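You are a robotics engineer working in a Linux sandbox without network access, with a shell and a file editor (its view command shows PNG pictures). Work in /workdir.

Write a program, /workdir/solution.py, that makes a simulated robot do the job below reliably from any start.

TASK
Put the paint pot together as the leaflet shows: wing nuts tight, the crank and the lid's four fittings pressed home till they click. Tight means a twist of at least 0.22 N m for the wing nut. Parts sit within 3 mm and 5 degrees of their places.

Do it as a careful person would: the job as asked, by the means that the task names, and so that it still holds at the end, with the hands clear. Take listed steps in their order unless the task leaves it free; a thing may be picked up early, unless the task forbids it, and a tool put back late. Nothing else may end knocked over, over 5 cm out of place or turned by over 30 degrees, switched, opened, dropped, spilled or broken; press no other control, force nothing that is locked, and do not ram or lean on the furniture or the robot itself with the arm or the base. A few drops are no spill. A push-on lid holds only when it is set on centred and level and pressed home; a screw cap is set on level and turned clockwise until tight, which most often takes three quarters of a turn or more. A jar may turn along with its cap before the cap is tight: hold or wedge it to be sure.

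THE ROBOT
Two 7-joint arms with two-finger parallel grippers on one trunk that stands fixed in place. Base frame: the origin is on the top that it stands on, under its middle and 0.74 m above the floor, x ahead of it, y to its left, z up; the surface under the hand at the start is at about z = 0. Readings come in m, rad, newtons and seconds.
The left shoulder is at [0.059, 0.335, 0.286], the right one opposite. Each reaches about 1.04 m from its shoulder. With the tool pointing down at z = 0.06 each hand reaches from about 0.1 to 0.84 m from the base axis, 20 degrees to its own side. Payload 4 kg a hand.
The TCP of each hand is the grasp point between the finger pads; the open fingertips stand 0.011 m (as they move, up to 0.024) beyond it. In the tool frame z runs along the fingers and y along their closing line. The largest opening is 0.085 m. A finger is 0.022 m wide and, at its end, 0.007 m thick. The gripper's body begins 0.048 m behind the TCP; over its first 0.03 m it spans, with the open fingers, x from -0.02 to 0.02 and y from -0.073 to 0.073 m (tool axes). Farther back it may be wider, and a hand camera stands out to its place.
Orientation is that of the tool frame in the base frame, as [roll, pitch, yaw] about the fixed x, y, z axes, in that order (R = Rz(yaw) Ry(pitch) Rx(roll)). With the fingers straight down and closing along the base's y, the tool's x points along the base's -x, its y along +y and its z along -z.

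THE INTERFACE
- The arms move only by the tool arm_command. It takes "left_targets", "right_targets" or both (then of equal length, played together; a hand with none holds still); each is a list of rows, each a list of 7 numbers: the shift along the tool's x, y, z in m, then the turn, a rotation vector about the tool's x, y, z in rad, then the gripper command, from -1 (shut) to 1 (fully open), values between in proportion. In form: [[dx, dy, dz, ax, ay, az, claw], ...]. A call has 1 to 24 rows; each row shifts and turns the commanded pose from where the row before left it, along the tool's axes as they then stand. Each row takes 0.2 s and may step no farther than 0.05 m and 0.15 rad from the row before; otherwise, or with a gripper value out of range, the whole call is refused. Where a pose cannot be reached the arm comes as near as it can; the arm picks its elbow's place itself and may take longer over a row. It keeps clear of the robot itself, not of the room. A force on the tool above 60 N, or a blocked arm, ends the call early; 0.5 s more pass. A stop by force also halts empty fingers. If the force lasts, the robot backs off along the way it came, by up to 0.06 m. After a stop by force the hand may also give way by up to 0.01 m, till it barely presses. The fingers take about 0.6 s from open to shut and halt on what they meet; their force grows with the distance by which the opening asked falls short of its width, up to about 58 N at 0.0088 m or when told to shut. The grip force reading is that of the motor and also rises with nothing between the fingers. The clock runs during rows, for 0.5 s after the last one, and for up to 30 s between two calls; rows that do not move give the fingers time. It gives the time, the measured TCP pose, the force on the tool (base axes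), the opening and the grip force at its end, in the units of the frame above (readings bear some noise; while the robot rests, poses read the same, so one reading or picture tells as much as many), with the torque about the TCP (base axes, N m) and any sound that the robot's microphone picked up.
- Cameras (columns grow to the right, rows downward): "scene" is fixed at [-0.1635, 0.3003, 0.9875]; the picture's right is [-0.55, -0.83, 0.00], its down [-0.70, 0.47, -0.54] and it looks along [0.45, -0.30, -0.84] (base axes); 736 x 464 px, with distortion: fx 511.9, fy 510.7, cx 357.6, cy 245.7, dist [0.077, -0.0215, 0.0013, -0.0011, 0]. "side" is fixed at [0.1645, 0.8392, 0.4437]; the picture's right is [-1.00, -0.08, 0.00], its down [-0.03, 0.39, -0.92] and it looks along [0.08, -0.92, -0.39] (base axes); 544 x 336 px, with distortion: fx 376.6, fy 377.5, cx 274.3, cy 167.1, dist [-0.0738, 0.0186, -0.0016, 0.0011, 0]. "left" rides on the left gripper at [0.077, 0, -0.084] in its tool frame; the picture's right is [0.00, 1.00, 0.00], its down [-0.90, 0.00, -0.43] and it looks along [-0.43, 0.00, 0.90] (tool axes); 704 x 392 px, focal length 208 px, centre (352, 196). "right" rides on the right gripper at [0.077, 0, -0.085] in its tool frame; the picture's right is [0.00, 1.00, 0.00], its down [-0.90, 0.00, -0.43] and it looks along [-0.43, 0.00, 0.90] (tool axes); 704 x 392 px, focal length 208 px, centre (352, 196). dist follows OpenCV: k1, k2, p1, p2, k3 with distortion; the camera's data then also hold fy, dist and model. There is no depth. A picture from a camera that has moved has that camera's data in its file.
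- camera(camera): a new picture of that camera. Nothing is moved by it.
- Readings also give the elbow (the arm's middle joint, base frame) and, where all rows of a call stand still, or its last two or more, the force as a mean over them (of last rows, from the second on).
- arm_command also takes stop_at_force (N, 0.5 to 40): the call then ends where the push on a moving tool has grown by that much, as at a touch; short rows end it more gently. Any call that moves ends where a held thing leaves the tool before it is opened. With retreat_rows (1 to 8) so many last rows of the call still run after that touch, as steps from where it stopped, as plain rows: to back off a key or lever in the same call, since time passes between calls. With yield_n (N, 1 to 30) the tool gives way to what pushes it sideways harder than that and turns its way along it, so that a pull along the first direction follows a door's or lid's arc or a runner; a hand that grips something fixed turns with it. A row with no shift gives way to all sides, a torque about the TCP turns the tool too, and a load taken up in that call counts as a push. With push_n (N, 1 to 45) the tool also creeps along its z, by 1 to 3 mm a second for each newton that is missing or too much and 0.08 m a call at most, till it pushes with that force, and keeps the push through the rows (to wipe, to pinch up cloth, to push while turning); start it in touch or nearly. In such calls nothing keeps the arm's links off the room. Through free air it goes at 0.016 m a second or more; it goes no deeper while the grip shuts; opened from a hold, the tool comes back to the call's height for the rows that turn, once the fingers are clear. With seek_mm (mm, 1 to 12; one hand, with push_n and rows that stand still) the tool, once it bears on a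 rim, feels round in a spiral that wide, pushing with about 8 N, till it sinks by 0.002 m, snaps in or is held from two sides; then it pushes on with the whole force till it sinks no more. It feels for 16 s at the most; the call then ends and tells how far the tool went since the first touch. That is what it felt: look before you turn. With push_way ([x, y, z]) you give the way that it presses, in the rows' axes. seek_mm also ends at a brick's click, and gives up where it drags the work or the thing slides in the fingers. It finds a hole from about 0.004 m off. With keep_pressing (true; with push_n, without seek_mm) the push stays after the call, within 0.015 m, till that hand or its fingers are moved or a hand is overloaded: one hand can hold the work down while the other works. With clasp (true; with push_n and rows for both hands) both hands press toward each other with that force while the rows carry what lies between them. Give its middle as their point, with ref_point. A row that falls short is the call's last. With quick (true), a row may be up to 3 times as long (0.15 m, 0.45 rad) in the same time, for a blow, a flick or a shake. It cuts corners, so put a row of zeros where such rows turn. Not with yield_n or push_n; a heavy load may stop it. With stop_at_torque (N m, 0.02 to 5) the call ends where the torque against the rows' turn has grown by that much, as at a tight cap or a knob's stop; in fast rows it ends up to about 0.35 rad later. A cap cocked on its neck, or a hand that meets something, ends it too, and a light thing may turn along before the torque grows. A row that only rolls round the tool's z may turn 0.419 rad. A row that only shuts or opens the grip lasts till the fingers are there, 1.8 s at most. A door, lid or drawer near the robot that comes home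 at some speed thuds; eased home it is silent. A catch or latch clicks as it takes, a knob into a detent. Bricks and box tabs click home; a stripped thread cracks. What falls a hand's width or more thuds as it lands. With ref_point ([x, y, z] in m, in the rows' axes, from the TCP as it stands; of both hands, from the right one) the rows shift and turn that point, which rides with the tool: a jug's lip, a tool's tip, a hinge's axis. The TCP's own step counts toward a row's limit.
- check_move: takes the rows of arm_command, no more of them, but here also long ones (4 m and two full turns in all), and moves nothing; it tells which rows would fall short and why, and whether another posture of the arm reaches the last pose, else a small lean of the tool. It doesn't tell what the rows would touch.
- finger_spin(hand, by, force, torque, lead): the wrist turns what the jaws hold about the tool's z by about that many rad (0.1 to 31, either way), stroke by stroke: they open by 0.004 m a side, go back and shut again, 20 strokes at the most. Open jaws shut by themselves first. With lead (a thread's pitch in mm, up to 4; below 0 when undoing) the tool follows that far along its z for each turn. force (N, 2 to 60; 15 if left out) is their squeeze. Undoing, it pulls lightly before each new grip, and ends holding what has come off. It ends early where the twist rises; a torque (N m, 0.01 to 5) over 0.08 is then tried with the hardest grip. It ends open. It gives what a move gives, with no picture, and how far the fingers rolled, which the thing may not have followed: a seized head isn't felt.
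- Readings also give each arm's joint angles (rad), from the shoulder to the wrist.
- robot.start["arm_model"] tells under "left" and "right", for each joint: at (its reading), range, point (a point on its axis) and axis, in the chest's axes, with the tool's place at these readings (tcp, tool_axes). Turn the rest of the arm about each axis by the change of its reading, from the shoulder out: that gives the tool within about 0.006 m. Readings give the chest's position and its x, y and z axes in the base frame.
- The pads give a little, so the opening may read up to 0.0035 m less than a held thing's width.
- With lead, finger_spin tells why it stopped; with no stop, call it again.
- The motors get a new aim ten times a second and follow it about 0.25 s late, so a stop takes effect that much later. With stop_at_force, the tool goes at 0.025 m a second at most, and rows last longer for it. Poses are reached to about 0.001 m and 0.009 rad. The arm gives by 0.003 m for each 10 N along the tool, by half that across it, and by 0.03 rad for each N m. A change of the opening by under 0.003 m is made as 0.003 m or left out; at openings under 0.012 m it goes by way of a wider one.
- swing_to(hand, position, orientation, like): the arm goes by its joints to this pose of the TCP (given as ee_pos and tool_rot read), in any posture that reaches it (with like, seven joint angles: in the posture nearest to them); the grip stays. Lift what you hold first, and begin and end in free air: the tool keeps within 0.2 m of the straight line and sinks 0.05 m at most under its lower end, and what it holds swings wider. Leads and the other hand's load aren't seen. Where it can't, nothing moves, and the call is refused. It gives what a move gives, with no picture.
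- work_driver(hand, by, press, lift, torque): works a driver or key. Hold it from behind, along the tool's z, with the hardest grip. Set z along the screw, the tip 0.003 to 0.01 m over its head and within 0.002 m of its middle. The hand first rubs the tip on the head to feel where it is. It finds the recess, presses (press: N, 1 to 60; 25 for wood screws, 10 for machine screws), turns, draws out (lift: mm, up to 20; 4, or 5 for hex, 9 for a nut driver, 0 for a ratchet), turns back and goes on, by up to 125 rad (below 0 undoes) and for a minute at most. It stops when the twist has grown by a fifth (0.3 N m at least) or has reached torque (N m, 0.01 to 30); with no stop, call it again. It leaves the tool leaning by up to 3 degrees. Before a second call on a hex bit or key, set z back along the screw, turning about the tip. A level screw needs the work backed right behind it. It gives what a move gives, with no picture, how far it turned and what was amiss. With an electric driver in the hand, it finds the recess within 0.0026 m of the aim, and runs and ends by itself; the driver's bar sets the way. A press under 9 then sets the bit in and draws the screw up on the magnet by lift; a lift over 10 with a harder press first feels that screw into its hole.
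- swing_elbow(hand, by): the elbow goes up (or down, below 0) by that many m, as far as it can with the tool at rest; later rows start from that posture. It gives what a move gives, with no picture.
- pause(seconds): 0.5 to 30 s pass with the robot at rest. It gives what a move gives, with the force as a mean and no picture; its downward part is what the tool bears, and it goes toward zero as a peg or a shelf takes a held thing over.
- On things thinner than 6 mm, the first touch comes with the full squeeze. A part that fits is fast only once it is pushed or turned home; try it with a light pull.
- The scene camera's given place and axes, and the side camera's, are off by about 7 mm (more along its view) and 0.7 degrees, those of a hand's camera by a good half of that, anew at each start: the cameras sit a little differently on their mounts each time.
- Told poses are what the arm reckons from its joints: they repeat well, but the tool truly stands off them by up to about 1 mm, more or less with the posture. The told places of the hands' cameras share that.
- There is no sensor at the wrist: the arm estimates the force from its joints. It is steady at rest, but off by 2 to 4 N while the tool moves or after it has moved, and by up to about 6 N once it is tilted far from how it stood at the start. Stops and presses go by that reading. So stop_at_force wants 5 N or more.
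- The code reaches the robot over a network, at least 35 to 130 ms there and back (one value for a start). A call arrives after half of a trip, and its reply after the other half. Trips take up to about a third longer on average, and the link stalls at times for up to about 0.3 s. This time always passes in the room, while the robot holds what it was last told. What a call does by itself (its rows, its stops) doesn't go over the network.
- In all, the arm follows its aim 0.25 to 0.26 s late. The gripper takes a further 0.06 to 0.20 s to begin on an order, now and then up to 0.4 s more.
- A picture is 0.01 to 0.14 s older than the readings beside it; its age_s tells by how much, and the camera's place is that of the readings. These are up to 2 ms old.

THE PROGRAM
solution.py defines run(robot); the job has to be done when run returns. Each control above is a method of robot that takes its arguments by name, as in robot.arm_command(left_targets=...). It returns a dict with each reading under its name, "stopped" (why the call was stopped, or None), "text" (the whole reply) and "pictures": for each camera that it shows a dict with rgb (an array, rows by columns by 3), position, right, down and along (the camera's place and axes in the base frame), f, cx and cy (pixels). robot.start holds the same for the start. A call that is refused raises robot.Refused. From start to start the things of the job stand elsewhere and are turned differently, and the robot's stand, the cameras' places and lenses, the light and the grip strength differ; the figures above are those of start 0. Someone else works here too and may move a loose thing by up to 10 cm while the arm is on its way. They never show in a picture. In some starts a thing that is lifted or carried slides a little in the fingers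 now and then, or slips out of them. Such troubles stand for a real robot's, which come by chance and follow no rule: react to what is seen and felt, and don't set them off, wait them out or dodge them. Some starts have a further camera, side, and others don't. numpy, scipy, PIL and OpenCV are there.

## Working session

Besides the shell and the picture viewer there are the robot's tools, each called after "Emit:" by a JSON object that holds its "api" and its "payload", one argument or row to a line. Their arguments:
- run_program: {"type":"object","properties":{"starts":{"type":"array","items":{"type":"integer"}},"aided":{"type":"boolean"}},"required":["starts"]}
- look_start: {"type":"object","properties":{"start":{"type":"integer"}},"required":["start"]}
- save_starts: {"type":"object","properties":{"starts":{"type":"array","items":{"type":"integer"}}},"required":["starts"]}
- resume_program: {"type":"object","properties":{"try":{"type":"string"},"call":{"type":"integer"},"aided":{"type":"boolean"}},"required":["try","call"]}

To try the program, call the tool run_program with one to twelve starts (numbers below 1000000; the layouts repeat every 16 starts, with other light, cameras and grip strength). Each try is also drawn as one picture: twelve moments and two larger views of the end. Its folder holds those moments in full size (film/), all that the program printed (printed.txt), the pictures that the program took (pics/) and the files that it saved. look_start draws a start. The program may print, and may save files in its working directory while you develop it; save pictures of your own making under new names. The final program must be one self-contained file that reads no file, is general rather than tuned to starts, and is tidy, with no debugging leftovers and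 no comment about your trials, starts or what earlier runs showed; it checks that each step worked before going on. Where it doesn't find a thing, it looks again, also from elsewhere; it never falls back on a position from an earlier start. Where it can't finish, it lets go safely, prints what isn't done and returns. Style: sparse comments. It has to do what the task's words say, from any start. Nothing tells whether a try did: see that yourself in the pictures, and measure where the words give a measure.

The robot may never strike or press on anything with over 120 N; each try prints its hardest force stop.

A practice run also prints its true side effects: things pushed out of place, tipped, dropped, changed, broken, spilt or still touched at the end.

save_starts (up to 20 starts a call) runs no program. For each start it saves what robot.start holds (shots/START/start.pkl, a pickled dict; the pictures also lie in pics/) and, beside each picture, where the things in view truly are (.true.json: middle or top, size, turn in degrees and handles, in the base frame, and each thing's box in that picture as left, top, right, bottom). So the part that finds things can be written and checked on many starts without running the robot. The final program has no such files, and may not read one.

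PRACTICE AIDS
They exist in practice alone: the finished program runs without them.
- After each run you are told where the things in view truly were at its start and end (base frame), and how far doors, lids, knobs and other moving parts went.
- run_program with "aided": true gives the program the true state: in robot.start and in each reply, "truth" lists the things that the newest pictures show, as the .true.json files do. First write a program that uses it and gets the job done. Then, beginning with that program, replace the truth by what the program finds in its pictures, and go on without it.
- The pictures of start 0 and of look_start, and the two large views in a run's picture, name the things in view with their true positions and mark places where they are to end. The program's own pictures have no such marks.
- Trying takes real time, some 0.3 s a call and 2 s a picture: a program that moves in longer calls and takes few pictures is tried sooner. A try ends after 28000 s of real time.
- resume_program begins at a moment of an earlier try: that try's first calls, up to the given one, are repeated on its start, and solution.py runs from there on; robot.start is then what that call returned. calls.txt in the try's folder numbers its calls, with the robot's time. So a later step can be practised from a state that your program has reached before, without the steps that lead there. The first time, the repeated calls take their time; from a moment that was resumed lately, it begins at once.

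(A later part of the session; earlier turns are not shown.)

```bash
cd /workdir && cat src/a_geometry.py src/b_models.py
```

```text
"""Puts the paint pot together in the order of the leaflet."""
from functools import lru_cache
from itertools import product
from types import SimpleNamespace

import cv2
import numpy as np
from scipy.spatial.transform import Rotation

MM = 0.001
DEG = np.pi / 180
X, Y, Z = range(3)
UP = np.array([0.0, 0.0, 1.0])
norm, inv = np.linalg.norm, np.linalg.inv


class Setback(Exception):
    """A step went wrong in a way that another try may mend."""


# ---------------------------------------------------------------- geometry

def shift(offset):
    offset = np.asarray(offset, float)
    pose = np.tile(np.eye(4), offset.shape[:-1] + (1, 1))
    pose[..., :3, 3] = offset
    return pose


def rise(height):
    return shift(np.multiply.outer(height, UP))


def spin(axis, angle):
    angle = np.asarray(angle, float)
    pose = np.tile(np.eye(4), angle.shape + (1, 1))
    i, j = (axis + 1) % 3, (axis + 2) % 3
    pose[..., i, i] = pose[..., j, j] = np.cos(angle)
    pose[..., j, i], pose[..., i, j] = np.sin(angle), -np.sin(angle)
    return pose


def screw(step):
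    """The pose of a shift (first three numbers) and a rotation vector (last three)."""
    pose = shift(step[:3])
    pose[:3, :3] = Rotation.from_rotvec(step[3:]).as_matrix()
    return pose


def unscrew(pose):
    return np.r_[pose[:3, 3], Rotation.from_matrix(pose[:3, :3]).as_rotvec()]


def apply(pose, points):
    return points @ np.swapaxes(pose[..., :3, :3], -1, -2) + pose[..., None, :3, 3]


def between(start, end, count):
    step = unscrew(inv(start) @ end)
    return np.array([start @ screw(step * share) for share in np.linspace(0, 1, count)])


def aimed(origin, direction):
    """A pose at origin whose z points along direction."""
    x, y, z = direction
    return shift(origin) @ spin(Z, np.arctan2(y, x)) @ spin(Y, np.arctan2(np.hypot(x, y), z))


def heading(pose):
    return np.arctan2(pose[1, 0], pose[0, 0])


def lean(pose):
    return np.arccos(np.clip(pose[..., 2, 2], -1, 1))


def wrap(angle):
    return (angle + np.pi) % (2 * np.pi) - np.pi


def circle(count):
    return np.arange(count) * 2 * np.pi / count


def prism_faces(rim, half):
    """Outward normals and offsets of an upright prism's faces, the two caps last."""
    sides = np.roll(rim, -1, 0) - rim
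    normals = sides[:, ::-1] * [1, -1] / norm(sides, axis=1)[:, None]
    return (np.vstack([np.c_[normals, np.zeros(len(rim))], UP, -UP]),
            np.r_[(normals * rim).sum(1), half, half])


def crossing(normals, offsets, start, rays):
    """Where rays enter and leave a convex solid, in ray lengths."""
    slopes = rays @ normals.T + 1e-12
    lengths = (offsets - normals @ start) / slopes
    return np.where(slopes < 0, lengths, 0).max(1), np.where(slopes > 0, lengths, 1).min(1)


class Piece:
    """A prism of one tone, round (outline: radius) or convex, perhaps bored. Sizes in mm."""

    def __init__(self, tone, outline, bottom, top, at=(0, 0), bore=0, frame=np.eye(4)):
        self.tone, self.bore, self.half = tone, bore * MM, (top - bottom) / 2 * MM
        self.frame = frame @ shift(np.r_[at, (bottom + top) / 2] * MM)
        self.inverse = inv(self.frame)
        self.round = np.isscalar(outline)
        if self.round:
            self.radius = outline * MM
            angles = circle(24 if outline < 12 else 72)
            rim = self.radius * np.c_[np.cos(angles), np.sin(angles)]
        else:
            rim = np.array(outline) * MM
        self.normals, self.offsets = prism_faces(rim, self.half)
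        self.corners = apply(self.frame, np.array(
            [(x, y, z) for z in (-self.half, self.half) for x, y in rim]))
        self.middle = self.corners.mean(0)
        self.reach = norm(self.corners - self.middle, axis=1).max()

    def distance(self, points):
        local = apply(self.inverse, points)
        radial = np.hypot(local[:, 0], local[:, 1])
        side = radial - self.radius if self.round else (local @ self.normals[:-2].T - self.offsets[:-2]).max(1)
        if self.bore:
            side = np.maximum(side, self.bore - radial)
        cap = np.abs(local[:, 2]) - self.half
        return (np.hypot(np.maximum(side, 0), np.maximum(cap, 0))
                + np.minimum(np.maximum(side, cap), 0))

    def blocks(self, eye, points):
        """Which of the points it hides from the eye."""
        start = apply(self.inverse, eye[None])[0]
        rays = apply(self.inverse, points) - start
        enter, leave = crossing(self.normals, self.offsets - 0.0002, start, rays)
        if not self.bore:
            return enter < leave
        first, last = crossing(self.normals[:-2], self.bore + 0.0002, start, rays)
        return (enter < leave) & ((enter < first) | (leave > last))

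    def skin(self):
        rims = self.corners.reshape(2, -1, 3)[:, ::2 if self.round else 1]
        return np.linspace(rims[0], rims[1], 2 + int(self.half / 0.008)).reshape(-1, 3)


def box(tone, x, y, z, **options):
    return Piece(tone, [(x[0], y[0]), (x[1], y[0]), (x[1], y[1]), (x[0], y[1])], *z, **options)


def rod(start, end, radius):
    line = np.subtract(end, start)
    return Piece(None, radius / MM, 0, norm(line) / MM, frame=aimed(start, line))


class Body:
    """Pieces that move together. Its pose is None while it isn't known where it is.

    Marks only show on it. Rests are the ways in which it lies, as a tip and a roll in degrees.
    """

    def __init__(self, name, pieces, pose=None, marks=(), rests=((0, 0),), round_=False):
        self.name, self.pieces, self.pose, self.marks, self.round = name, pieces, pose, list(marks), round_
        self.corners = np.vstack([piece.corners for piece in pieces])
        self.middle = (self.corners.min(0) + self.corners.max(0)) / 2
        self.reach = norm(self.corners - self.middle, axis=1).max()
        self.bounds = np.array([p.middle for p in pieces]), np.array([p.reach for p in pieces])
        turns = [spin(Y, tip * DEG) @ spin(Z, roll * DEG) for tip, roll in rests]
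        self.rests = [shift(-apply(turn, self.middle[None])[0] * [1, 1, 0] - UP * apply(turn, self.corners)[:, 2].min())
                      @ turn for turn in turns]

    def centre(self, pose=None):
        return apply(self.pose if pose is None else pose, self.middle[None])[0]


def distances(bodies, points, radii=0.0, limit=0.05):
    """Room between spheres and the nearest of the bodies, up to limit."""
    flat = points.reshape(-1, 3)
    radii = np.broadcast_to(radii, points.shape[:-1]).ravel()
    room = np.full(len(flat), limit)
    low, high = flat.min(0), flat.max(0)
    slack = radii.max() + limit
    for body in bodies:
        centre = body.centre()
        if norm(centre - np.clip(centre, low, high)) > body.reach + slack:
            continue
        local = apply(inv(body.pose), flat)
        square = (local * local).sum(1)
        for piece in body.pieces:
            apart = square - 2 * local @ piece.middle + piece.middle @ piece.middle
            near = np.flatnonzero(apart < (piece.reach + radii + limit) ** 2)
            if len(near):
                room[near] = np.minimum(room[near], piece.distance(local[near]) - radii[near])
    return room.reshape(points.shape[:-1])


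def in_line_of_sight(centres, radii, eye, points):
    """For each point and each sphere, whether the line from the eye to the point meets it."""
    rays, centres = points - eye, centres - eye
    lengths = norm(rays, axis=1)[:, None]
    along = rays @ centres.T / lengths
    nearest = np.clip(along, 0, lengths)
    return (centres * centres).sum(1) - 2 * nearest * along + nearest ** 2 < radii ** 2


def hidden(bodies, eye, points):
    """Which of the points lie behind one of the bodies."""
    result = np.zeros(len(points), bool)
    for body in bodies:
        start, local = apply(inv(body.pose), eye[None])[0], apply(inv(body.pose), points)
        near = in_line_of_sight(*body.bounds, start, local)
        for k in np.flatnonzero(near.any(0)):
            asked = near[:, k] & ~result
            result[asked] = body.pieces[k].blocks(start, local[asked])
    return result


# ---------------------------------------------------------------- the things (sizes in mm)

STUDS = [76 * np.array([np.cos(a * DEG), np.sin(a * DEG)]) for a in (180, 55, -55)]
PORTS = {"black": (46, 0), "white": (-1.6, 44.1), "red": (-36.2, 24.8), "blue": (-23, -39.8)}
WING = [(6.6, 2), (17, 6), (18.6, 18), (16.2, 21.5), (9, 21.5), (6.3, 12)]
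BOARD_TOP = 0.012


class Part(Body):
    """A loose thing. Its origin is the middle of its underside as it stands in the pot.

    A hold is a point between the pads, a width, a closing direction about the part's z, and how
    far the two contacts lie to either side of the closing line.
    """

    def __init__(self, name, pieces, holds=(), round_=True, **options):
        super().__init__(name, pieces, round_=round_, **options)
        self.holds = holds
        self.skin = np.vstack([piece.skin() for piece in pieces])
        self.seat = None


def hole(radius, height, at=(0, 0)):
    return Piece("hole", radius, height - 0.01, height, at)


def across(height, width):
    return [((0, 0, height), width, a, 0) for a in circle(24)]


def by_wall(radius, height, width):
    return [((radius * np.cos(a), radius * np.sin(a), height), width, a + turn, 0)
            for a in circle(24) for turn in (0, np.pi)]


def both_ways(point, width, skews=(0,)):
    return [(point, width * np.cos(a * DEG), a * DEG + turn, max(width / 2 * np.sin(abs(a) * DEG) - 1.5, 0))
            for a in skews for turn in (0, np.pi)]


def tipped(*angles):
    return [(angle, 0) for angle in angles]


def make_parts():
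    parts = [
        Part("pot", [Piece("grey", 88, 94, 100, bore=57), Piece(None, 62, 10, 94, bore=57),
                     Piece(None, 73, 0, 14, bore=57)] + [Piece("steel", 3.8, 100, 132, at) for at in STUDS],
             round_=False),
        Part("lid", [Piece("grey", 88, 0, 6), Piece("grey", 14.8, 6, 36, bore=4.2)]
             + [Piece(tone, 9.2, 6, 16, at, 4.3) for tone, at in PORTS.items()],
             across(28, 30), marks=[hole(4.4, 6, at) for at in STUDS], round_=False),
        Part("liner", [Piece("white", 55, 0, 97, bore=51), Piece("grey", 51, 0, 4)], by_wall(53, 93, 4),
             rests=tipped(0, 90)),
        Part("stirrer", [Piece("steel", 30, 0, 12, bore=27), Piece("steel", 4, 0, 154)], across(144, 8),
             rests=tipped(0, 100)),
        Part("gasket", [Piece("blue", 67, 0, 6, bore=55)], by_wall(61, 3, 12)),
        Part("tube", [Piece("steel", 4, 0, 90), Piece("white", 9, 90, 108), Piece("steel", 5, 108, 120)],
             across(101, 18), rests=tipped(0, 87)),
        Part("coupler", [Piece("brass", 4, 0, 12), Piece("blue", 9, 12, 30), Piece("brass", 5, 30, 42)],
             across(24, 18), rests=tipped(90, 0)),
        Part("valve", [Piece("brass", 4, 0, 12), Piece("brass", 6.7, 12, 27), Piece("red", 8.5, 27, 38)],
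             across(32, 17), rests=tipped(86, 0, 180)),
        Part("gauge", [Piece("brass", 4, 0, 12), Piece("brass", 7, 12, 24), Piece("black", 20, 24, 40)],
             across(33, 40), marks=[Piece("white", 18.4, 39.99, 40)], rests=tipped(0, 58, 90, 180)),
        Part("crank", [Piece("black", 10, 0, 19), box("black", (0, 43), (-6.3, 6.3), (12, 18.5)),
                       Piece("wood", 8, 18.5, 42, (36, 0))],
             both_ways((36, 0, 33), 16), round_=False, rests=[(90, 90), (90, -90), (0, 0), (20, 0), (153, 0)]),
    ]
    wings = [Piece("brass", WING, -1.5, 1.5, frame=spin(Z, a) @ spin(X, np.pi / 2)) for a in (0, np.pi)]
    for number in (1, 2, 3):
        parts.append(Part(f"washer {number}", [Piece("white", 11, 0, 4, bore=4.5)], across(2, 22)))
        parts.append(Part(f"nut {number}", [Piece("brass", 7.7, 0, 10, bore=4), *wings],
                          both_ways((0, 0, 17.5), 37.2, (0, 10, -10, 19, -19)), round_=False,
                          rests=[(90, 90), (90, 71), (90, 109), (0, 0)]))
    return {part.name: part for part in parts}


def make_bench():
    """The board with its holders and what stands round it, from where the pot first stands."""
    holders = [box("wood", (-18.5, 18.5), (-18.5, 18.5), (12, 61), at=(85, -340), bore=5),
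               box("wood", (-38, 138), (367, 403), (12, 28)),
               box("wood", (-115, -95), (342, 350), (12, 34)), Piece("wood", 3.3, 12, 28, (-105, 382))]
    for y in (150, 205, 260):
        holders += [Piece("wood", 3.3, 12, 22, (-70, y)), Piece("wood", 7, 12, 21, (-125, y)),
                    Piece("wood", 3.3, 21, 28, (-125, y))]
    holders += [box("wood", (x - 4, x + 4), (-400, -260), (12, 22)) for x in (-100, -40)]
    holders += [box("wood", (0, 120), (y - 4, y + 4), (12, 22)) for y in (180, 280)]
    slope = shift([0.186, 0, 0.012]) @ spin(Y, 36 * DEG)
    bench = Body("bench", holders + [
        box(None, (-170, 390), (-505, 475), (-50, 12)),
        box(None, (0, 300), (-212, 212), (0, 330), frame=slope),
        box(None, (370, 900), (-1000, 1000), (0, 60)),
        box(None, (415, 900), (-1000, 1000), (0, 1500)),
        box(None, (-900, 900), (-900, -560), (0, 1500))])
    bench.rests = [np.eye(4)]
    return bench


def make_stand():
    pieces = [box(None, (-1000, 1000), (-1000, 1000), (-100, 0)), Piece(None, 52, 0, 110),
              box(None, (-95, 85), (-40, 40), (95, 155)), rod((0.012, 0, 0.1), (-0.176, 0, 0.8), 0.035)]
    return Body("stand", pieces + [Piece(None, 55, 0, 345, (60, y)) for y in (330, -330)], np.eye(4))
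```

```bash
cd /workdir && cat src/c_vision.py
```

```text
# ---------------------------------------------------------------- seeing

TONES = ["red", "blue", "brass", "wood", "black", "hole", "white", "grey", "steel"]
CELL = 0.0025
LAYER = 0.006


def ramp(value, low, high):
    return np.clip((value - low) / (high - low), 0, 1)


def likeness(rgb, tone, level):
    """How well colours match a tone, from 0 to 1; level is the picture's middling brightness."""
    r, g, b = rgb[..., 0], rgb[..., 1], rgb[..., 2]
    scale = np.maximum(np.maximum(r, g), b) + 15
    yellow = (2 * g - r - b) / scale
    if tone == "red":
        return ramp((r - np.maximum(g, b)) / scale, 0.2, 0.55)
    if tone == "blue":
        return ramp((b - np.maximum(r, g)) / scale, 0.12, 0.45)
    if tone == "brass":
        return ramp((r - b) / scale, 0.1, 0.45) * ramp(yellow, 0.06, 0.22)
    if tone == "wood":
        return ramp((r - b) / scale, 0.2, 0.45) * ramp(np.abs(yellow), 0.3, 0.15)
    if tone in ("black", "hole"):
        return ramp(np.log(scale / level), *((0.2, -0.5) if tone == "black" else (0.9, 0)))
    return ramp(np.log((np.minimum(np.minimum(r, g), b) + 15) / level), -0.3, min(np.log(250 / level), 0.9))


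class Picture:
    def __init__(self, arm, shot, spheres):
        self.arm, self.rgb = arm, shot["rgb"]
        self.told = np.eye(4)
        self.told[:3] = np.transpose([shot[key] for key in ("right", "down", "along", "position")])
        self.lens = np.array([[shot["f"], 0, shot["cx"]], [0, shot["f"], shot["cy"]], [0, 0, 1]])
        self.nudge = np.zeros(6)
        self.level = min(np.median(self.rgb[:230:4, 100:-100:4].max(2)) + 15, 150)
        centres, radii = spheres
        ahead = apply(inv(self.told), centres)
        keep = (norm(ahead, axis=1) > radii + 0.012) & (ahead[:, 2] > -radii) & (radii > 0)
        self.spheres = centres[keep], radii[keep] + 0.0012

    @property
    def pose(self):
        return self.told @ screw(self.arm.mount + self.nudge)

    def project(self, points):
        local = apply(inv(self.pose), points)
        return local @ self.lens[:2].T / np.maximum(local[:, 2:], 0.001), local

    def sees(self, points, bodies):
        pixels, local = self.project(points)
        seen = (local[:, 2] > 0.02) & (pixels > 3).all(1) & (pixels < np.array(self.rgb.shape[1::-1]) - 4).all(1)
        eye = self.pose[:3, 3]
        seen[seen] = ~in_line_of_sight(*self.spheres, eye, points[seen]).any(1)
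        seen[seen] = ~hidden(bodies, eye, points[seen])
        return seen

    def colours(self, pixels):
        return cv2.remap(self.rgb, pixels.astype(np.float32), None, cv2.INTER_LINEAR).astype(np.float32)


@lru_cache(maxsize=None)
def edges_of(body):
    """Every edge of a body, with the planes of the faces to its left and right."""
    table = []
    for piece in body.pieces + body.marks:
        if piece.tone is None:
            continue
        low, high = piece.corners.reshape(2, -1, 3)
        normals = piece.normals @ piece.frame[:3, :3].T
        *sides, top, bottom = np.c_[normals, -piece.offsets - normals @ piece.frame[:3, 3]]
        crisp = piece.tone == "steel" or piece.reach > 0.025
        tone = TONES.index(piece.tone)
        for k in range(len(low)):
            table += [(high[k - 1], high[k], top, sides[k - 1], crisp, tone),
                      (low[k], low[k - 1], bottom, sides[k - 1], crisp, tone),
                      (low[k], high[k], sides[k - 1], sides[k], False, tone)]
        for face, height in ((top, piece.half), (bottom, -piece.half)) if piece.bore else ():
            angles = circle(len(low) if piece.round else 24) * -np.sign(height)
            rim = apply(piece.frame, np.c_[piece.bore * np.cos(angles), piece.bore * np.sin(angles), 0 * angles + height])
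            table += [(a, b, face, [0, 0, 0, -1], False, tone) for a, b in zip(np.roll(rim, 1, 0), rim)]
    return [np.array(column) for column in zip(*table)]


def outline(body, picture, others):
    """Points on the edges that show in a picture, their outward normals there, and their tones."""
    starts, ends, left, right, crisp, tones = edges_of(body)
    eye = inv(body.pose) @ picture.pose[:, 3]
    left, right = left @ eye > 0, right @ eye > 0
    sign = np.where(crisp & left, 1, 1 * left - right)
    starts, ends, tones, sign = (column[sign != 0] for column in (starts, ends, tones, sign))
    (first, near), (last, far) = (picture.project(apply(body.pose, p)) for p in (starts, ends))
    lengths = norm(last - first, axis=1) * (np.minimum(near[:, 2], far[:, 2]) > 0.03) + 1e-9
    total = np.cumsum(lengths)
    places = np.arange(0.7, total[-1], max(1.4, total[-1] / 500))
    k = np.searchsorted(total, places)
    points = ends[k] + (starts - ends)[k] * ((total[k] - places) / lengths[k])[:, None]
    normals = (last - first)[k, ::-1] * [-1, 1] * (sign / lengths)[k, None]
    seen = picture.sees(apply(body.pose, points), [body] + [other for other in others if other is not body])
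    return points[seen], normals[seen], tones[k][seen], seen.mean() if len(seen) else 0.0


def match_edges(body, picture, others, reach):
    """Where the picture has the edges of a body, looking up to reach pixels to either side."""
    points, normals, tones, share = outline(body, picture, others)
    if len(points) < 8:
        return None
    pixels = picture.project(apply(body.pose, points))[0]
    steps = np.arange(-reach - 2, reach + 2.1, 0.5)
    colours = picture.colours(pixels[:, None] + normals[:, None] * steps[:, None])
    like = np.zeros(colours.shape[:2])
    for tone in np.unique(tones):
        like[tones == tone] = likeness(colours[tones == tone], TONES[tone], picture.level)
    inner, outer = colours[:, 2:-6], colours[:, 6:-2]
    contrast = norm(inner - outer, axis=2) / np.sqrt(inner.max(2) + outer.max(2) + 40) / 4
    steps = steps[4:-4]
    drop = np.maximum(like[:, :-8] - like[:, 8:], 0)
    response = contrast * (0.25 + drop)
    rows = np.arange(len(points))
    peak = np.clip((response * np.exp(-0.3 * (steps / reach) ** 2)).argmax(1), 1, len(steps) - 2)
    before, at, after = (response[rows, peak + k] for k in (-1, 0, 1))
    offsets = steps[peak] + 0.5 * np.clip((after - before) / (4 * at - 2 * before - 2 * after + 1e-6), -1, 1)
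    strength = np.minimum(at / 0.5, 1) * (at > 0.95 * np.maximum(before, after))
    return SimpleNamespace(body=body, picture=picture, points=points, normals=normals, share=share,
                           found=pixels + normals * offsets[:, None], strength=strength, offsets=offsets, tones=tones)


def agreement(body, pictures, others):
    """How well the pictures bear out a body's pose, and the most that one of them shows of it."""
    matches = list(filter(None, (match_edges(body, picture, others, 2) for picture in pictures)))
    if not matches:
        return 0.0, 0.0
    marks = np.concatenate([np.sqrt(m.strength) * np.exp(-0.3 * m.offsets ** 2) for m in matches])
    return marks.mean(), max(m.share for m in matches)


def slack(place, height=None, tip=None, turn=None):
    """How far a pose may be off: mm, mm, degrees, degrees."""
    height, tip = height or place, tip or 2 * place
    return np.array([place * MM, place * MM, height * MM, tip * DEG, tip * DEG, (turn or tip) * DEG])


def fit(slacks, pictures, others, reaches=(6, 4, 3, 2, 2), drift=slack(0.5, tip=0.08), mounts=False):
    """Moves bodies till their edges lie on those in the pictures.

    The cameras may drift a little from their told places, all but the last one. With mounts,
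    the way that each camera sits on its hand is found as well.
    """
    slacks = dict(slacks)
    slacks.update({picture: drift for picture in pictures[:-1]})
    if mounts:
        slacks.update({picture.arm: slack(4, tip=0.5) for picture in pictures})
    slot = {thing: slice(6 * k, 6 * k + 6) for k, thing in enumerate(slacks)}
    firmness = np.concatenate(list(slacks.values())) ** -2.0
    moved = np.zeros(len(firmness))
    bodies = [thing for thing in slacks if isinstance(thing, Body)]
    for picture in pictures:
        picture.nudge = np.zeros(6)
    for reach in reaches:
        matches = [match_edges(body, picture, others, reach) for body, picture in product(bodies, pictures)]
        for _ in range(2):
            system, pull = np.diag(firmness), firmness * moved
            for match in filter(None, matches):
                picture, body = match.picture, match.body
                points = apply(body.pose, match.points)
                pixels, local = picture.project(points)
                misses = ((pixels - match.found) * match.normals).sum(1)
                slope = np.c_[match.normals, -(match.normals * local[:, :2]).sum(1) / local[:, 2]]
                slope *= picture.lens[0, 0] / local[:, 2:]
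                world = slope @ picture.pose[:3, :3].T
                rates = np.zeros((len(points), len(moved)))
                rates[:, slot[body]] = np.c_[world, np.cross(points - body.centre(), world)]
                for thing in slot.keys() & {picture, picture.arm}:
                    rates[:, slot[thing]] = -np.c_[slope, np.cross(local, slope)]
                weights = match.strength / (1 + (misses * 3 / reach) ** 2) ** 2 * min(2 / reach, 1) ** 2
                system += rates.T @ (rates * weights[:, None])
                pull += rates.T @ (weights * misses)
            step = -np.linalg.solve(system, pull)
            moved += step
            for thing, where in slot.items():
                if isinstance(thing, Body):
                    thing.pose = shift(thing.centre()) @ screw(step[where]) @ shift(-thing.centre()) @ thing.pose
                elif isinstance(thing, Picture):
                    thing.nudge = moved[where].copy()
                else:
                    thing.mount = thing.mount + step[where]


@lru_cache(maxsize=None)
def pattern(body, rest):
    """The body from above as it rests: for each tone, points that have it and points just outside."""
    pose = body.rests[rest]
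    shown = [piece for piece in body.pieces + body.marks if piece.tone]
    corners = apply(pose, np.vstack([piece.corners for piece in shown]))
    step = 0.0015 if body.reach < 0.1 else 0.003
    xs, ys = (np.arange(corners[:, k].min() - 0.009, corners[:, k].max() + 0.009, step) for k in (X, Y))
    ground = np.stack(np.meshgrid(xs, ys, 0.0), -1).reshape(-1, 3)
    heights, tones = np.zeros(len(ground)), np.full(len(ground), "", object)
    for piece in shown:
        span = apply(pose, piece.corners)
        near = np.flatnonzero((np.abs(ground - span.mean(0)) < np.ptp(span, axis=0))[:, :2].all(1))
        for height in np.arange(span[:, 2].max(), span[:, 2].min() - 0.0001, -0.002):
            near = near[heights[near] < height + 0.0001]
            inside = near[piece.distance(apply(inv(pose), ground[near] + height * UP)) < 0.0002]
            heights[inside], tones[inside] = height, "grey" if piece.tone in ("white", "steel") else piece.tone
    groups = []
    for tone in sorted(set(tones) - {""}):
        own = np.where(tones == tone, heights, -1).reshape(len(ys), len(xs))
        close, wide = (cv2.dilate(own, cv2.getStructuringElement(cv2.MORPH_ELLIPSE, (size, size))).ravel()
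                       for size in (3, 2 * round(0.0075 / step) + 1))
        picks = [np.flatnonzero(tones == tone), np.flatnonzero((close < 0) & (wide >= 0))]
        if len(picks[0]) >= 12:
            picks = [np.random.default_rng(0).permutation(pick)[:40] for pick in picks]
            groups.append((tone, *(ground[pick] + np.outer(z[pick], UP) for pick, z in zip(picks, (heights, wide)))))
    return groups


class Search:
    """Lays pictures onto level planes over an area and slides the patterns of bodies across them."""

    def __init__(self, pictures, low, high):
        self.pictures, self.low = pictures, np.array(low)
        self.shape = tuple(((np.array(high) - low) / CELL).astype(int))
        self.layer = lru_cache(maxsize=40)(self.layer)
        self.tone_maps, self.screens, self.clear = {}, [], {}

    def layer(self, tone, level):
        if tone not in self.tone_maps:
            self.tone_maps[tone] = [(255 * likeness(p.rgb.astype(np.float32), tone, p.level)).astype(np.uint8)
                                    for p in self.pictures]
        plane = np.array([[0, CELL, self.low[0]], [CELL, 0, self.low[1]], [0, 0, level * LAYER], [0, 0, 1]])
        total, count = np.zeros(self.shape, np.float32), np.full(self.shape, 0.05, np.float32)
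        for picture, tones, clear in zip(self.pictures, self.tone_maps[tone], self.clearness((level + 1) // 4)):
            total += clear * cv2.warpPerspective(tones, picture.lens @ (inv(picture.pose) @ plane)[:3], self.shape[::-1],
                                                 flags=cv2.INTER_LINEAR | cv2.WARP_INVERSE_MAP)
            count += clear
        return total / count / 255

    def clearness(self, storey):
        if storey not in self.clear:
            axes = [low + (np.arange(size // 4) + 0.375) * size / (size // 4) * CELL
                    for low, size in zip(self.low, self.shape)]
            grid = np.stack(np.meshgrid(*axes, (4 * storey + 3) * LAYER, indexing="ij"), -1)
            self.clear[storey] = [p.sees(grid.reshape(-1, 3), self.screens).reshape(grid.shape[:2]).astype(np.float32)
                                  for p in self.pictures]
        return [cv2.resize(clear, self.shape[::-1]) ** 4 for clear in self.clear[storey]]

    def behind(self, screens):
        """Leaves out of each picture what these bodies hide."""
        self.screens, self.clear = screens, {}
        self.layer.cache_clear()

    def mean_at(self, tone, points):
        total = np.zeros(self.shape, np.float32)
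        for i, j, level in np.round(points / [CELL, CELL, LAYER]).astype(int).tolist():
            total[max(-i, 0):max(self.shape[0] - i, 0), max(-j, 0):max(self.shape[1] - j, 0)] += self.layer(tone, level)[
                max(i, 0):max(self.shape[0] + i, 0), max(j, 0):max(self.shape[1] + j, 0)]
        return total / len(points)

    def guesses(self, body, floors, turns=None, count=3):
        """Likely poses of a body, the best first."""
        found = []
        for (rest, pose), floor in product(enumerate(body.rests), floors):
            upright = body.round and abs(pose[2, 2]) > 0.99
            yaws = circle(1 if upright else int(np.clip(body.reach * 900, 20, 60))) if turns is None else turns
            best, best_yaw = np.zeros(self.shape, np.float32), np.zeros(self.shape)
            for yaw in yaws:
                place, score = rise(floor) @ spin(Z, yaw), 1.0
                for tone, inside, outside in pattern(body, rest):
                    score *= 0.1 + np.maximum(self.mean_at(tone, apply(place, inside))
                                              - self.mean_at(tone, apply(place, outside)), 0)
                best_yaw[score > best] = yaw
                best = np.maximum(best, score)
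            best **= 1 / len(pattern(body, rest))
            peaks = np.argwhere((best == cv2.dilate(best, np.ones((9, 9)))) & (best > 0.2))
            for i, j in sorted(peaks.tolist(), key=lambda peak: -best[tuple(peak)])[:count]:
                found.append((best[i, j], shift([*(self.low + [i * CELL, j * CELL]), floor]) @ spin(Z, best_yaw[i, j]) @ pose))
        return sorted(found, key=lambda guess: -guess[0])
```

```bash
cd /workdir && cat src/d_arm.py src/d_plan.py
```

```text
# ---------------------------------------------------------------- the arms

LINKS = 0.4208, 0.3143, 0.3095
LIMITS = np.array([3.05, 2.2, 3.05, 2.53, 3.05, 2.04, 3.05])
SWIVELS = np.repeat([0, 15, -15, 30, -30, 50, -50, 70, -70], 2) * DEG
WRIST_SIDES = np.tile([1, -1], len(SWIVELS) // 2)
WIDEST = 0.0853
DOWN = spin(Y, np.pi)
LENS = shift([0.077, 0, -0.0845]) @ spin(Y, -25.5 * DEG)


def fingertip(gap):
    """How far the fingertips stand beyond the TCP."""
    return np.sqrt(0.0575 ** 2 - (gap / 2 - 0.0057) ** 2) - 0.033


@lru_cache(maxsize=None)
def hand_spheres(gap_mm):
    """The hand, with camera and wrist, as centres and radii in the tool frame."""
    inner, tip = gap_mm / 2, fingertip(gap_mm * MM) / MM
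    knuckle = inner + 25.5, tip - 51
    finger = [(x, inner + 3.75, tip - z, 3.75) for x in (-7.2, -2.4, 2.4, 7.2)
              for z in range(4, 35, 5)]
    finger += [(x, inner + y, tip, 0) for x in (-11, 11) for y in (0, 7.5)]
    for start, end, xs, radius in (((inner + 8, tip - 34), knuckle, (-6, 6), 7.5),
                                   (knuckle, (62, -63.5 - 0.28 * gap_mm), (-6, 6), 8),
                                   ((inner + 7.5, tip - 44.5), (13, -77.5), (-13, 0, 13), 6.5)):
        finger += [(x, y, z, radius) for x in xs for y, z in np.linspace(start, end, 4)]
    rest = [(0, y, -81, 20) for y in (-25, 0, 25)]
    rest += [(26 * np.cos(a), 26 * np.sin(a), -90, 13) for a in circle(8)]
    rest += [(0, 0, -112, 40), (0, 0, -135, 40), (-46, 0, -92, 18), (-46, 0, -112, 18)]
    rest += [(82, 0, -94, 23), (55, 0, -100, 15)] + [(68, y, -160, 25) for y in (-28, 0, 28)]
    rest += [(0, 0, z, 52) for z in (-175, -210, -245, -280)]
    spheres = np.vstack([finger, np.array(finger) * [1, -1, 1, 1], rest]) * MM
    return spheres[:, :3], spheres[:, 3]


def tip_room(bodies, tools, gap):
    corners = np.array(list(product((-0.011, 0.011), (-gap / 2, gap / 2), [fingertip(gap)])))
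    return distances(bodies, apply(tools, corners), limit=0.004).min(-1)


def hand_room(bodies, tools, gap, limit=0.05):
    centres, radii = hand_spheres(round(gap / MM))
    return distances(bodies, apply(tools, centres), radii, limit).min(-1)


class Arm:
    def __init__(self, cell, name):
        self.cell, self.name = cell, name
        self.side = 1 if name == "left" else -1
        self.signs = np.array([-1, 1, 1, 1, 1, 1, 1] if name == "left" else [1, 1, -1, 1, -1, 1, -1])
        self.shoulder = np.array([0.06, 0.33 * self.side, 0.286])
        self.claw = 1.0
        self.load = self.grip = None
        self.mount = np.zeros(6)

    def reading(self, what):
        return np.array(self.cell.state[f"{self.name}_{what}"])

    @property
    def joints(self):
        return self.reading("joint angles") * self.signs

    @property
    def gap(self):
        return float(self.reading("finger_gap"))

    @property
    def tool(self):
        pose = shift(self.reading("ee_pos"))
        pose[:3, :3] = Rotation.from_euler("xyz", self.reading("tool_rot")).as_matrix()
        return pose

    def forward(self, joints):
        """Elbow, wrist and tool pose."""
        q = np.moveaxis(joints, -1, 0)
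        elbow = shift(self.shoulder) @ spin(Z, q[0]) @ spin(Y, q[1]) @ rise(LINKS[0])
        wrist = elbow @ spin(Z, q[2]) @ spin(Y, q[3]) @ rise(LINKS[1])
        tool = wrist @ spin(Z, q[4]) @ spin(Y, q[5]) @ spin(Z, q[6] + np.pi) @ rise(LINKS[2])
        return elbow[..., :3, 3], wrist[..., :3, 3], tool

    def solve(self, tools):
        """Joint angles for each elbow swivel and wrist side (first axis) and each tool pose."""
        wrist = tools[:, :3, 3] - LINKS[2] * tools[:, :3, 2] - self.shoulder
        span = norm(wrist, axis=1)[:, None]
        along = wrist / span
        upward = UP - along * along[:, 2:]
        upward /= norm(upward, axis=1)[:, None]
        foot = np.minimum((LINKS[0] ** 2 - LINKS[1] ** 2 + span ** 2) / (2 * span), LINKS[0])
        swivel = SWIVELS[:, None, None]
        elbow = foot * along + np.sqrt(LINKS[0] ** 2 - foot ** 2) * (
            np.cos(swivel) * upward + np.sin(swivel) * np.cross(along, upward))
        side = np.where((elbow * wrist)[..., :2].sum(-1) < 0, -1, 1)
        q1 = np.arctan2(side * elbow[..., 1], side * elbow[..., 0])
        q2 = side * np.arctan2(np.hypot(elbow[..., 0], elbow[..., 1]), elbow[..., 2])
        upper = spin(Z, q1) @ spin(Y, q2)
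        fore = ((wrist - elbow)[..., None, :] @ upper[..., :3, :3])[..., 0, :]
        q3 = np.arctan2(fore[..., 1], fore[..., 0])
        q4 = np.arctan2(np.hypot(fore[..., 0], fore[..., 1]), fore[..., 2])
        left = np.swapaxes(upper @ spin(Z, q3) @ spin(Y, q4), -1, -2)[..., :3, :3] @ tools[:, :3, :3]
        side = WRIST_SIDES[:, None]
        q5 = np.arctan2(side * left[..., 1, 2], side * left[..., 0, 2])
        q6 = side * np.arccos(np.clip(left[..., 2, 2], -1, 1))
        q7 = np.arctan2(-side * left[..., 2, 1], side * left[..., 2, 0])
        joints = np.stack([q1, q2, q3, q4, q5, q6, q7], -1)
        joints[:, span[:, 0] > LINKS[0] + LINKS[1] - 0.015] = 9
        return joints

    def as_body(self):
        (elbow, wrist, _), tool = self.forward(self.joints), self.tool
        hand = box(None, (-60, 105), (-75, 75), (-190, 25), frame=tool)
        return Body(self.name, [rod(self.shoulder, elbow + 0.15 * (elbow - self.shoulder), 0.07),
                                rod(elbow, wrist + 0.2 * (wrist - elbow), 0.065),
                                rod(wrist, tool[:3, 3] - 0.1 * tool[:3, 2], 0.055), hand], np.eye(4))

    def spheres(self):
        """Centres and radii that stand in for the arm in pictures."""
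        elbow, wrist, _ = self.forward(self.joints)
        centres, radii = hand_spheres(round(self.gap / MM))
        links = np.vstack([np.linspace(self.shoulder, elbow, 8), np.linspace(elbow, wrist, 7)])
        return np.vstack([apply(self.tool, centres), links]), np.r_[radii, np.full(len(links), 0.055)]

    def link_room(self, bodies, joints):
        elbow, wrist, tool = self.forward(joints)
        upper = np.linspace(0.45 * self.shoulder + 0.55 * elbow, elbow, 3, axis=-2)
        fore = np.linspace(elbow, wrist, 5, axis=-2)[..., 1:, :]
        hand = apply(tool, np.array([[0, 0, -0.02], [0.03, 0, -0.1], [0.02, 0, -0.18]]))
        folded = norm(upper[..., None, :] - hand[..., None, :, :], axis=-1).min((-1, -2)) - 0.15
        return np.minimum(distances(bodies, np.concatenate([upper, fore], -2), 0.066).min(-1), folded)

    def posture(self, paths, costs=0.0, haste=0.15):
        """Picks the tool path, and the posture at its start, that the arm follows most easily."""
        paths = np.asarray(paths)
        joints = self.solve(paths.reshape(-1, 4, 4)).reshape(len(SWIVELS), *paths.shape[:2], 7)
        spare = (LIMITS - np.abs(joints)).min((2, 3))
        jumps = np.abs(np.diff(joints, axis=2)).max((2, 3), initial=0)
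        cost = (costs + (np.abs(SWIVELS) + 0.3 * (WRIST_SIDES < 0))[:, None]
                + 3 * np.maximum(0.5 - spare, 0) + 4 * np.maximum(0.45 - np.abs(joints[..., 5]).min(2), 0)
                + 0.15 * np.abs(joints[..., 4]).max(2) + haste * np.abs(joints[:, :, 0] - self.joints).max(2))
        usable = np.argwhere((spare > 0.12) & (jumps < 0.7))
        usable = usable[np.argsort(cost[tuple(usable.T)])]
        for first in range(0, len(usable), 30):
            batch = usable[first:first + 30]
            room = self.link_room(self.cell.obstacles(self), joints[tuple(batch.T)]).min(1)
            for option, index in batch[room > 0.02][:1]:
                return SimpleNamespace(arm=self, cost=cost[option, index], index=index,
                                       joints=joints[option, index, 0], path=paths[index])
        return None

    def room(self, joints):
        bodies = self.cell.obstacles(self)
        model_error = self.tool[:3, 3] - self.forward(self.joints)[2][:3, 3]
        nearness = np.exp(-norm(joints - self.joints, axis=1))
        tools = shift(np.outer(nearness, model_error)) @ self.forward(joints)[2]
        room = np.minimum(self.link_room(bodies, joints), hand_room(bodies, tools, self.gap))
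        if self.load:
            room = np.minimum(room, distances(bodies, apply(tools @ self.grip, self.load.skin)).min(-1))
        return room

    def route(self, goal):
        """Postures that lead to the goal, in swings that touch nothing."""
        start = self.joints
        ends = self.forward(np.array([start, goal]))[2]
        end_room = self.room(np.array([start, goal]))

        @lru_cache(maxsize=None)
        def toll(a, b):
            span = np.abs(np.subtract(b, a))
            joints = np.linspace(a, b, int(span @ [40, 40, 30, 30, 20, 20, 8]) + 2)
            track = self.forward(joints)[2][:, :3, 3]
            if (norm(track - np.linspace(track[0], track[-1], len(track)), axis=1).max() > 0.17
                    or track[:, 2].min() < min(track[0, 2], track[-1, 2]) - 0.04):
                return np.inf
            near_ends = end_room - 0.002 + 0.1 * norm(track[:, None] - ends[:, :3, 3], axis=2)
            room = self.room(joints)
            spare = room[room < near_ends.min(1)].min(initial=0.03)
            return 300 * (0.03 - spare) if spare > 0.01 else np.inf

        def length(via):
            return np.abs(np.diff([start, *via, goal], axis=0)).max(1).sum() + 0.3 * len(via)

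        if end_room[1] < 0.003:
            return None
        lifted = []
        for joints, tool in zip((start, goal), ends):
            options = self.solve(rise([0.04, 0.1, 0.18, 0.26]) @ tool)
            nearest = np.abs(options - joints).sum(2).argmin(0)
            lifted.append([q for q in options[nearest, range(4)] if (np.abs(q) < LIMITS - 0.05).all()])
        vias = [[]] + [[q] for q in lifted[0] + lifted[1]] + [list(pair) for pair in product(*lifted)]
        for _ in range(2):
            best, least = None, np.inf
            for via in sorted(vias, key=length):
                cost, stops = length(via), [tuple(q) for q in (start, *via, goal)]
                for leg in zip(stops, stops[1:]):
                    cost += toll(*leg) if cost < least else 0
                if cost < least:
                    best, least = via + [goal], cost
            if best:
                return best
            middles = (start + goal) / 2 + self.cell.random.normal(size=(60, 7)) * 0.4
            middles = middles[(np.abs(middles) < LIMITS - 0.1).all(1) & (middles[:, 3] > 0.3)]
            vias = [via for middle in middles[self.room(middles) > 0.045]
                    for via in ([middle], lifted[0][1:2] + [middle] + lifted[1][1:2])]
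        return None

    def order(self, control, **arguments):
        reply = self.cell.state = getattr(self.cell.robot, control)(**arguments)
        return reply

    def travel(self, posture):
        """Goes through free air to a planned posture."""
        for _ in range(4):
            route = self.route(posture.joints)
            if route is None:
                break
            try:
                for joints in route:
                    tool = self.forward(joints)[2]
                    reply = self.order(
                        "swing_to", hand=self.name, position=tool[:3, 3].tolist(),
                        orientation=Rotation.from_matrix(tool[:3, :3]).as_euler("xyz").tolist(),
                        like=(joints * self.signs).tolist())
                    if reply["stopped"]:
                        raise Setback(f"the {self.name} arm was stopped: {reply['stopped']}")
                return
            except self.cell.robot.Refused as refusal:
                print("REFUSED", refusal)  #DEBUG
                self.line(rise(0.03) @ self.tool)
        raise Setback(f"no free way for the {self.name} arm")

    def rows(self, rows, **options):
        for first in range(0, len(rows), 24):
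            batch = [[*map(float, row), self.claw] for row in rows[first:first + 24]]
            reply = self.order("arm_command", **{f"{self.name}_targets": batch}, **options)
            if reply["stopped"]:
                break
        return reply

    def line(self, goal, step=0.03, **options):
        """Moves the tool straight to a pose; tells why it stopped early, if it did."""
        whole = unscrew(inv(self.tool) @ goal)
        path = between(self.tool, goal, int(max(norm(whole[:3]) / step, norm(whole[3:]) / 0.12)) + 2)
        return self.rows([unscrew(inv(a) @ b) for a, b in zip(path, path[1:])], **options)["stopped"]

    def settle(self, goal, step=0.03):
        for _ in range(3):
            stopped = self.line(goal, step)
            miss = unscrew(inv(self.tool) @ goal)
            if stopped or norm(miss[:3]) > 0.01:
                raise Setback(f"the {self.name} hand fell short: {stopped}")
            if norm(miss[:3]) < 0.0005 and norm(miss[3:]) < 0.008:
                break

    def open_to(self, gap):
        self.claw = float(np.clip(2 * gap / WIDEST - 1, -1, 1))
        self.rows([np.zeros(6)])


# ---------------------------------------------------------------- choosing grasps

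PAD_SPOTS = np.array(list(product((0, 3, -3, 5.5, -5.5, 7.5, -7.5), (13, 10, 7, 5, 3.5, 2.2))))
STEEPEST = 62 * DEG


def tilt(tools):
    return np.arccos(np.clip(-tools[..., 2, 2], -1, 1))


def grasps_at(cell, part, hold, target, arm):
    """The best places on the pads for a hold, each with an opening and a way in."""
    others = cell.obstacles(arm, without=[part])
    sideways, depth = PAD_SPOTS.T
    grasps = hold.frame @ shift(np.c_[-sideways, 0 * depth, depth] * MM - fingertip(hold.width) * UP)
    margin = np.minimum(11 - np.abs(sideways) - abs(hold.spread * np.cos(hold.pitch)),
                        depth - abs(hold.spread * np.sin(hold.pitch)))
    floor = tip_room(others, part.pose @ grasps, hold.width)
    seated = tip_room(others, rise(target.early) @ target.seats[::3, None] @ grasps, hold.width).max(0)
    costs = 4 / np.maximum(margin, 0.1) + np.abs(sideways) / 60 + 0.5 / depth + 0.2 * (floor < 0.001)
    fit = np.flatnonzero((margin > 1) & (floor > -0.0005) & (seated > 0.0005))
    fit = fit[np.argsort(costs[fit])][:12]
    if not len(fit):
        return []
    tools = part.pose @ grasps[fit]
    options = []
    ways = [UP] if tilt(tools[0]) < 0.2 else [UP, -tools[0, :3, 2]]
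    for (detour, way), side in product(enumerate(ways), (0.008, 0.004)):
        opening = hold.width + 2 * side
        paths = shift(np.outer([0.085, 0.06, 0.04, 0.02, 0.007, 0], way)) @ tools[:, None]
        room = hand_room(others, paths, opening, 0.007)
        own = hand_room([part], paths[:, 3:], opening, 0.002).min(1)
        spare = room[:, :-1].min(1)
        cost = costs[fit] + 200 * np.maximum(0.006 - spare, 0) + 60 * (0.008 - side) + 0.3 * detour
        for k in np.flatnonzero((room[:, -1] > -0.0005) & (own > 0.001) & (spare > 0.0025)):
            options.append(SimpleNamespace(cost=cost[k], grasp=grasps[fit[k]], width=hold.width, opening=opening,
                                           path=paths[k, [0, 2, 5]], touch=floor[fit[k]] < 0.001))
        if options and spare.max() > 0.005:
            break
    return sorted(options, key=lambda option: option.cost)[:3]


def release_at(cell, part, grasp, width, target, arm):
    """The best way to set a held part on one of the target's seats."""
    paths = rise(np.linspace(target.hover, target.early, 4)) @ (target.seats @ grasp)[:, None]
    costs = np.zeros(len(paths)) + target.costs
    free = np.flatnonzero((np.abs(arm.solve(paths[:, -1])) < LIMITS - 0.12).all(2).any(0))
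    others = cell.obstacles(arm, without=[part])
    for gap in (width + 0.006, width):
        if not len(free):
            return None
        room = hand_room(others, np.concatenate([paths[free], rise(0.005) @ paths[free, -1:]], 1), gap, 0.007)
        spare = np.delete(room, 3, 1).min(1)
        costs[free] += 100 * np.maximum(0.006 - spare, 0)
        free = free[(room[:, 3] > 0.0005) & (spare > 0.0025)]
    posture = arm.posture(paths[free], costs[free]) if len(free) else None
    if posture:
        posture.seat = target.seats[free[posture.index]]
    return posture


def plan_move(cell, part, target, enough=0.0):
    """An arm and a grasp that take the part from where it is to the target, or None."""
    pitches = circle(24)
    frames = np.array([shift(np.array(point) * MM) @ spin(Z, angle - np.pi / 2) @ DOWN
                       for point, _, angle, _ in part.holds])
    frames = (frames[:, None] @ spin(Y, pitches)).reshape(-1, 4, 4)
    taken, put = part.pose @ frames, target.seats[0] @ frames
    skew = np.abs(taken[:, 2, 1])
    costs = 0.9 * (tilt(taken) ** 2 + tilt(put) ** 2) + 5 * skew
    usable = np.flatnonzero((tilt(taken) < STEEPEST) & (tilt(put) < STEEPEST + 0.3) & (skew < 0.45))
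    best = None
    for arm in sorted(cell.arms, key=lambda arm: norm(arm.shoulder - part.centre())) if len(usable) else ():
        reached = (np.abs(arm.solve(taken[usable] @ rise(-0.01))) < LIMITS - 0.1).all(2).any(0)
        for k in sorted(usable[reached], key=costs.__getitem__):
            if best and (best.cost < costs[k] + 1.2 or best.cost < enough):
                break
            _, width, _, spread = part.holds[k // 24]
            hold = SimpleNamespace(frame=frames[k], width=width * MM, spread=spread, pitch=pitches[k % 24])
            for option in grasps_at(cell, part, hold, target, arm):
                option.cost += costs[k]
                pick = None if best and option.cost + 0.4 > best.cost else arm.posture([option.path])
                if pick is None:
                    break
                place = release_at(cell, part, option.grasp, option.width, target, arm)
                if place:
                    option.cost += pick.cost + place.cost
                    if best is None or option.cost < best.cost:
                        best = SimpleNamespace(**vars(option), arm=arm, pick=pick, place=place)
                    break
    return best
```

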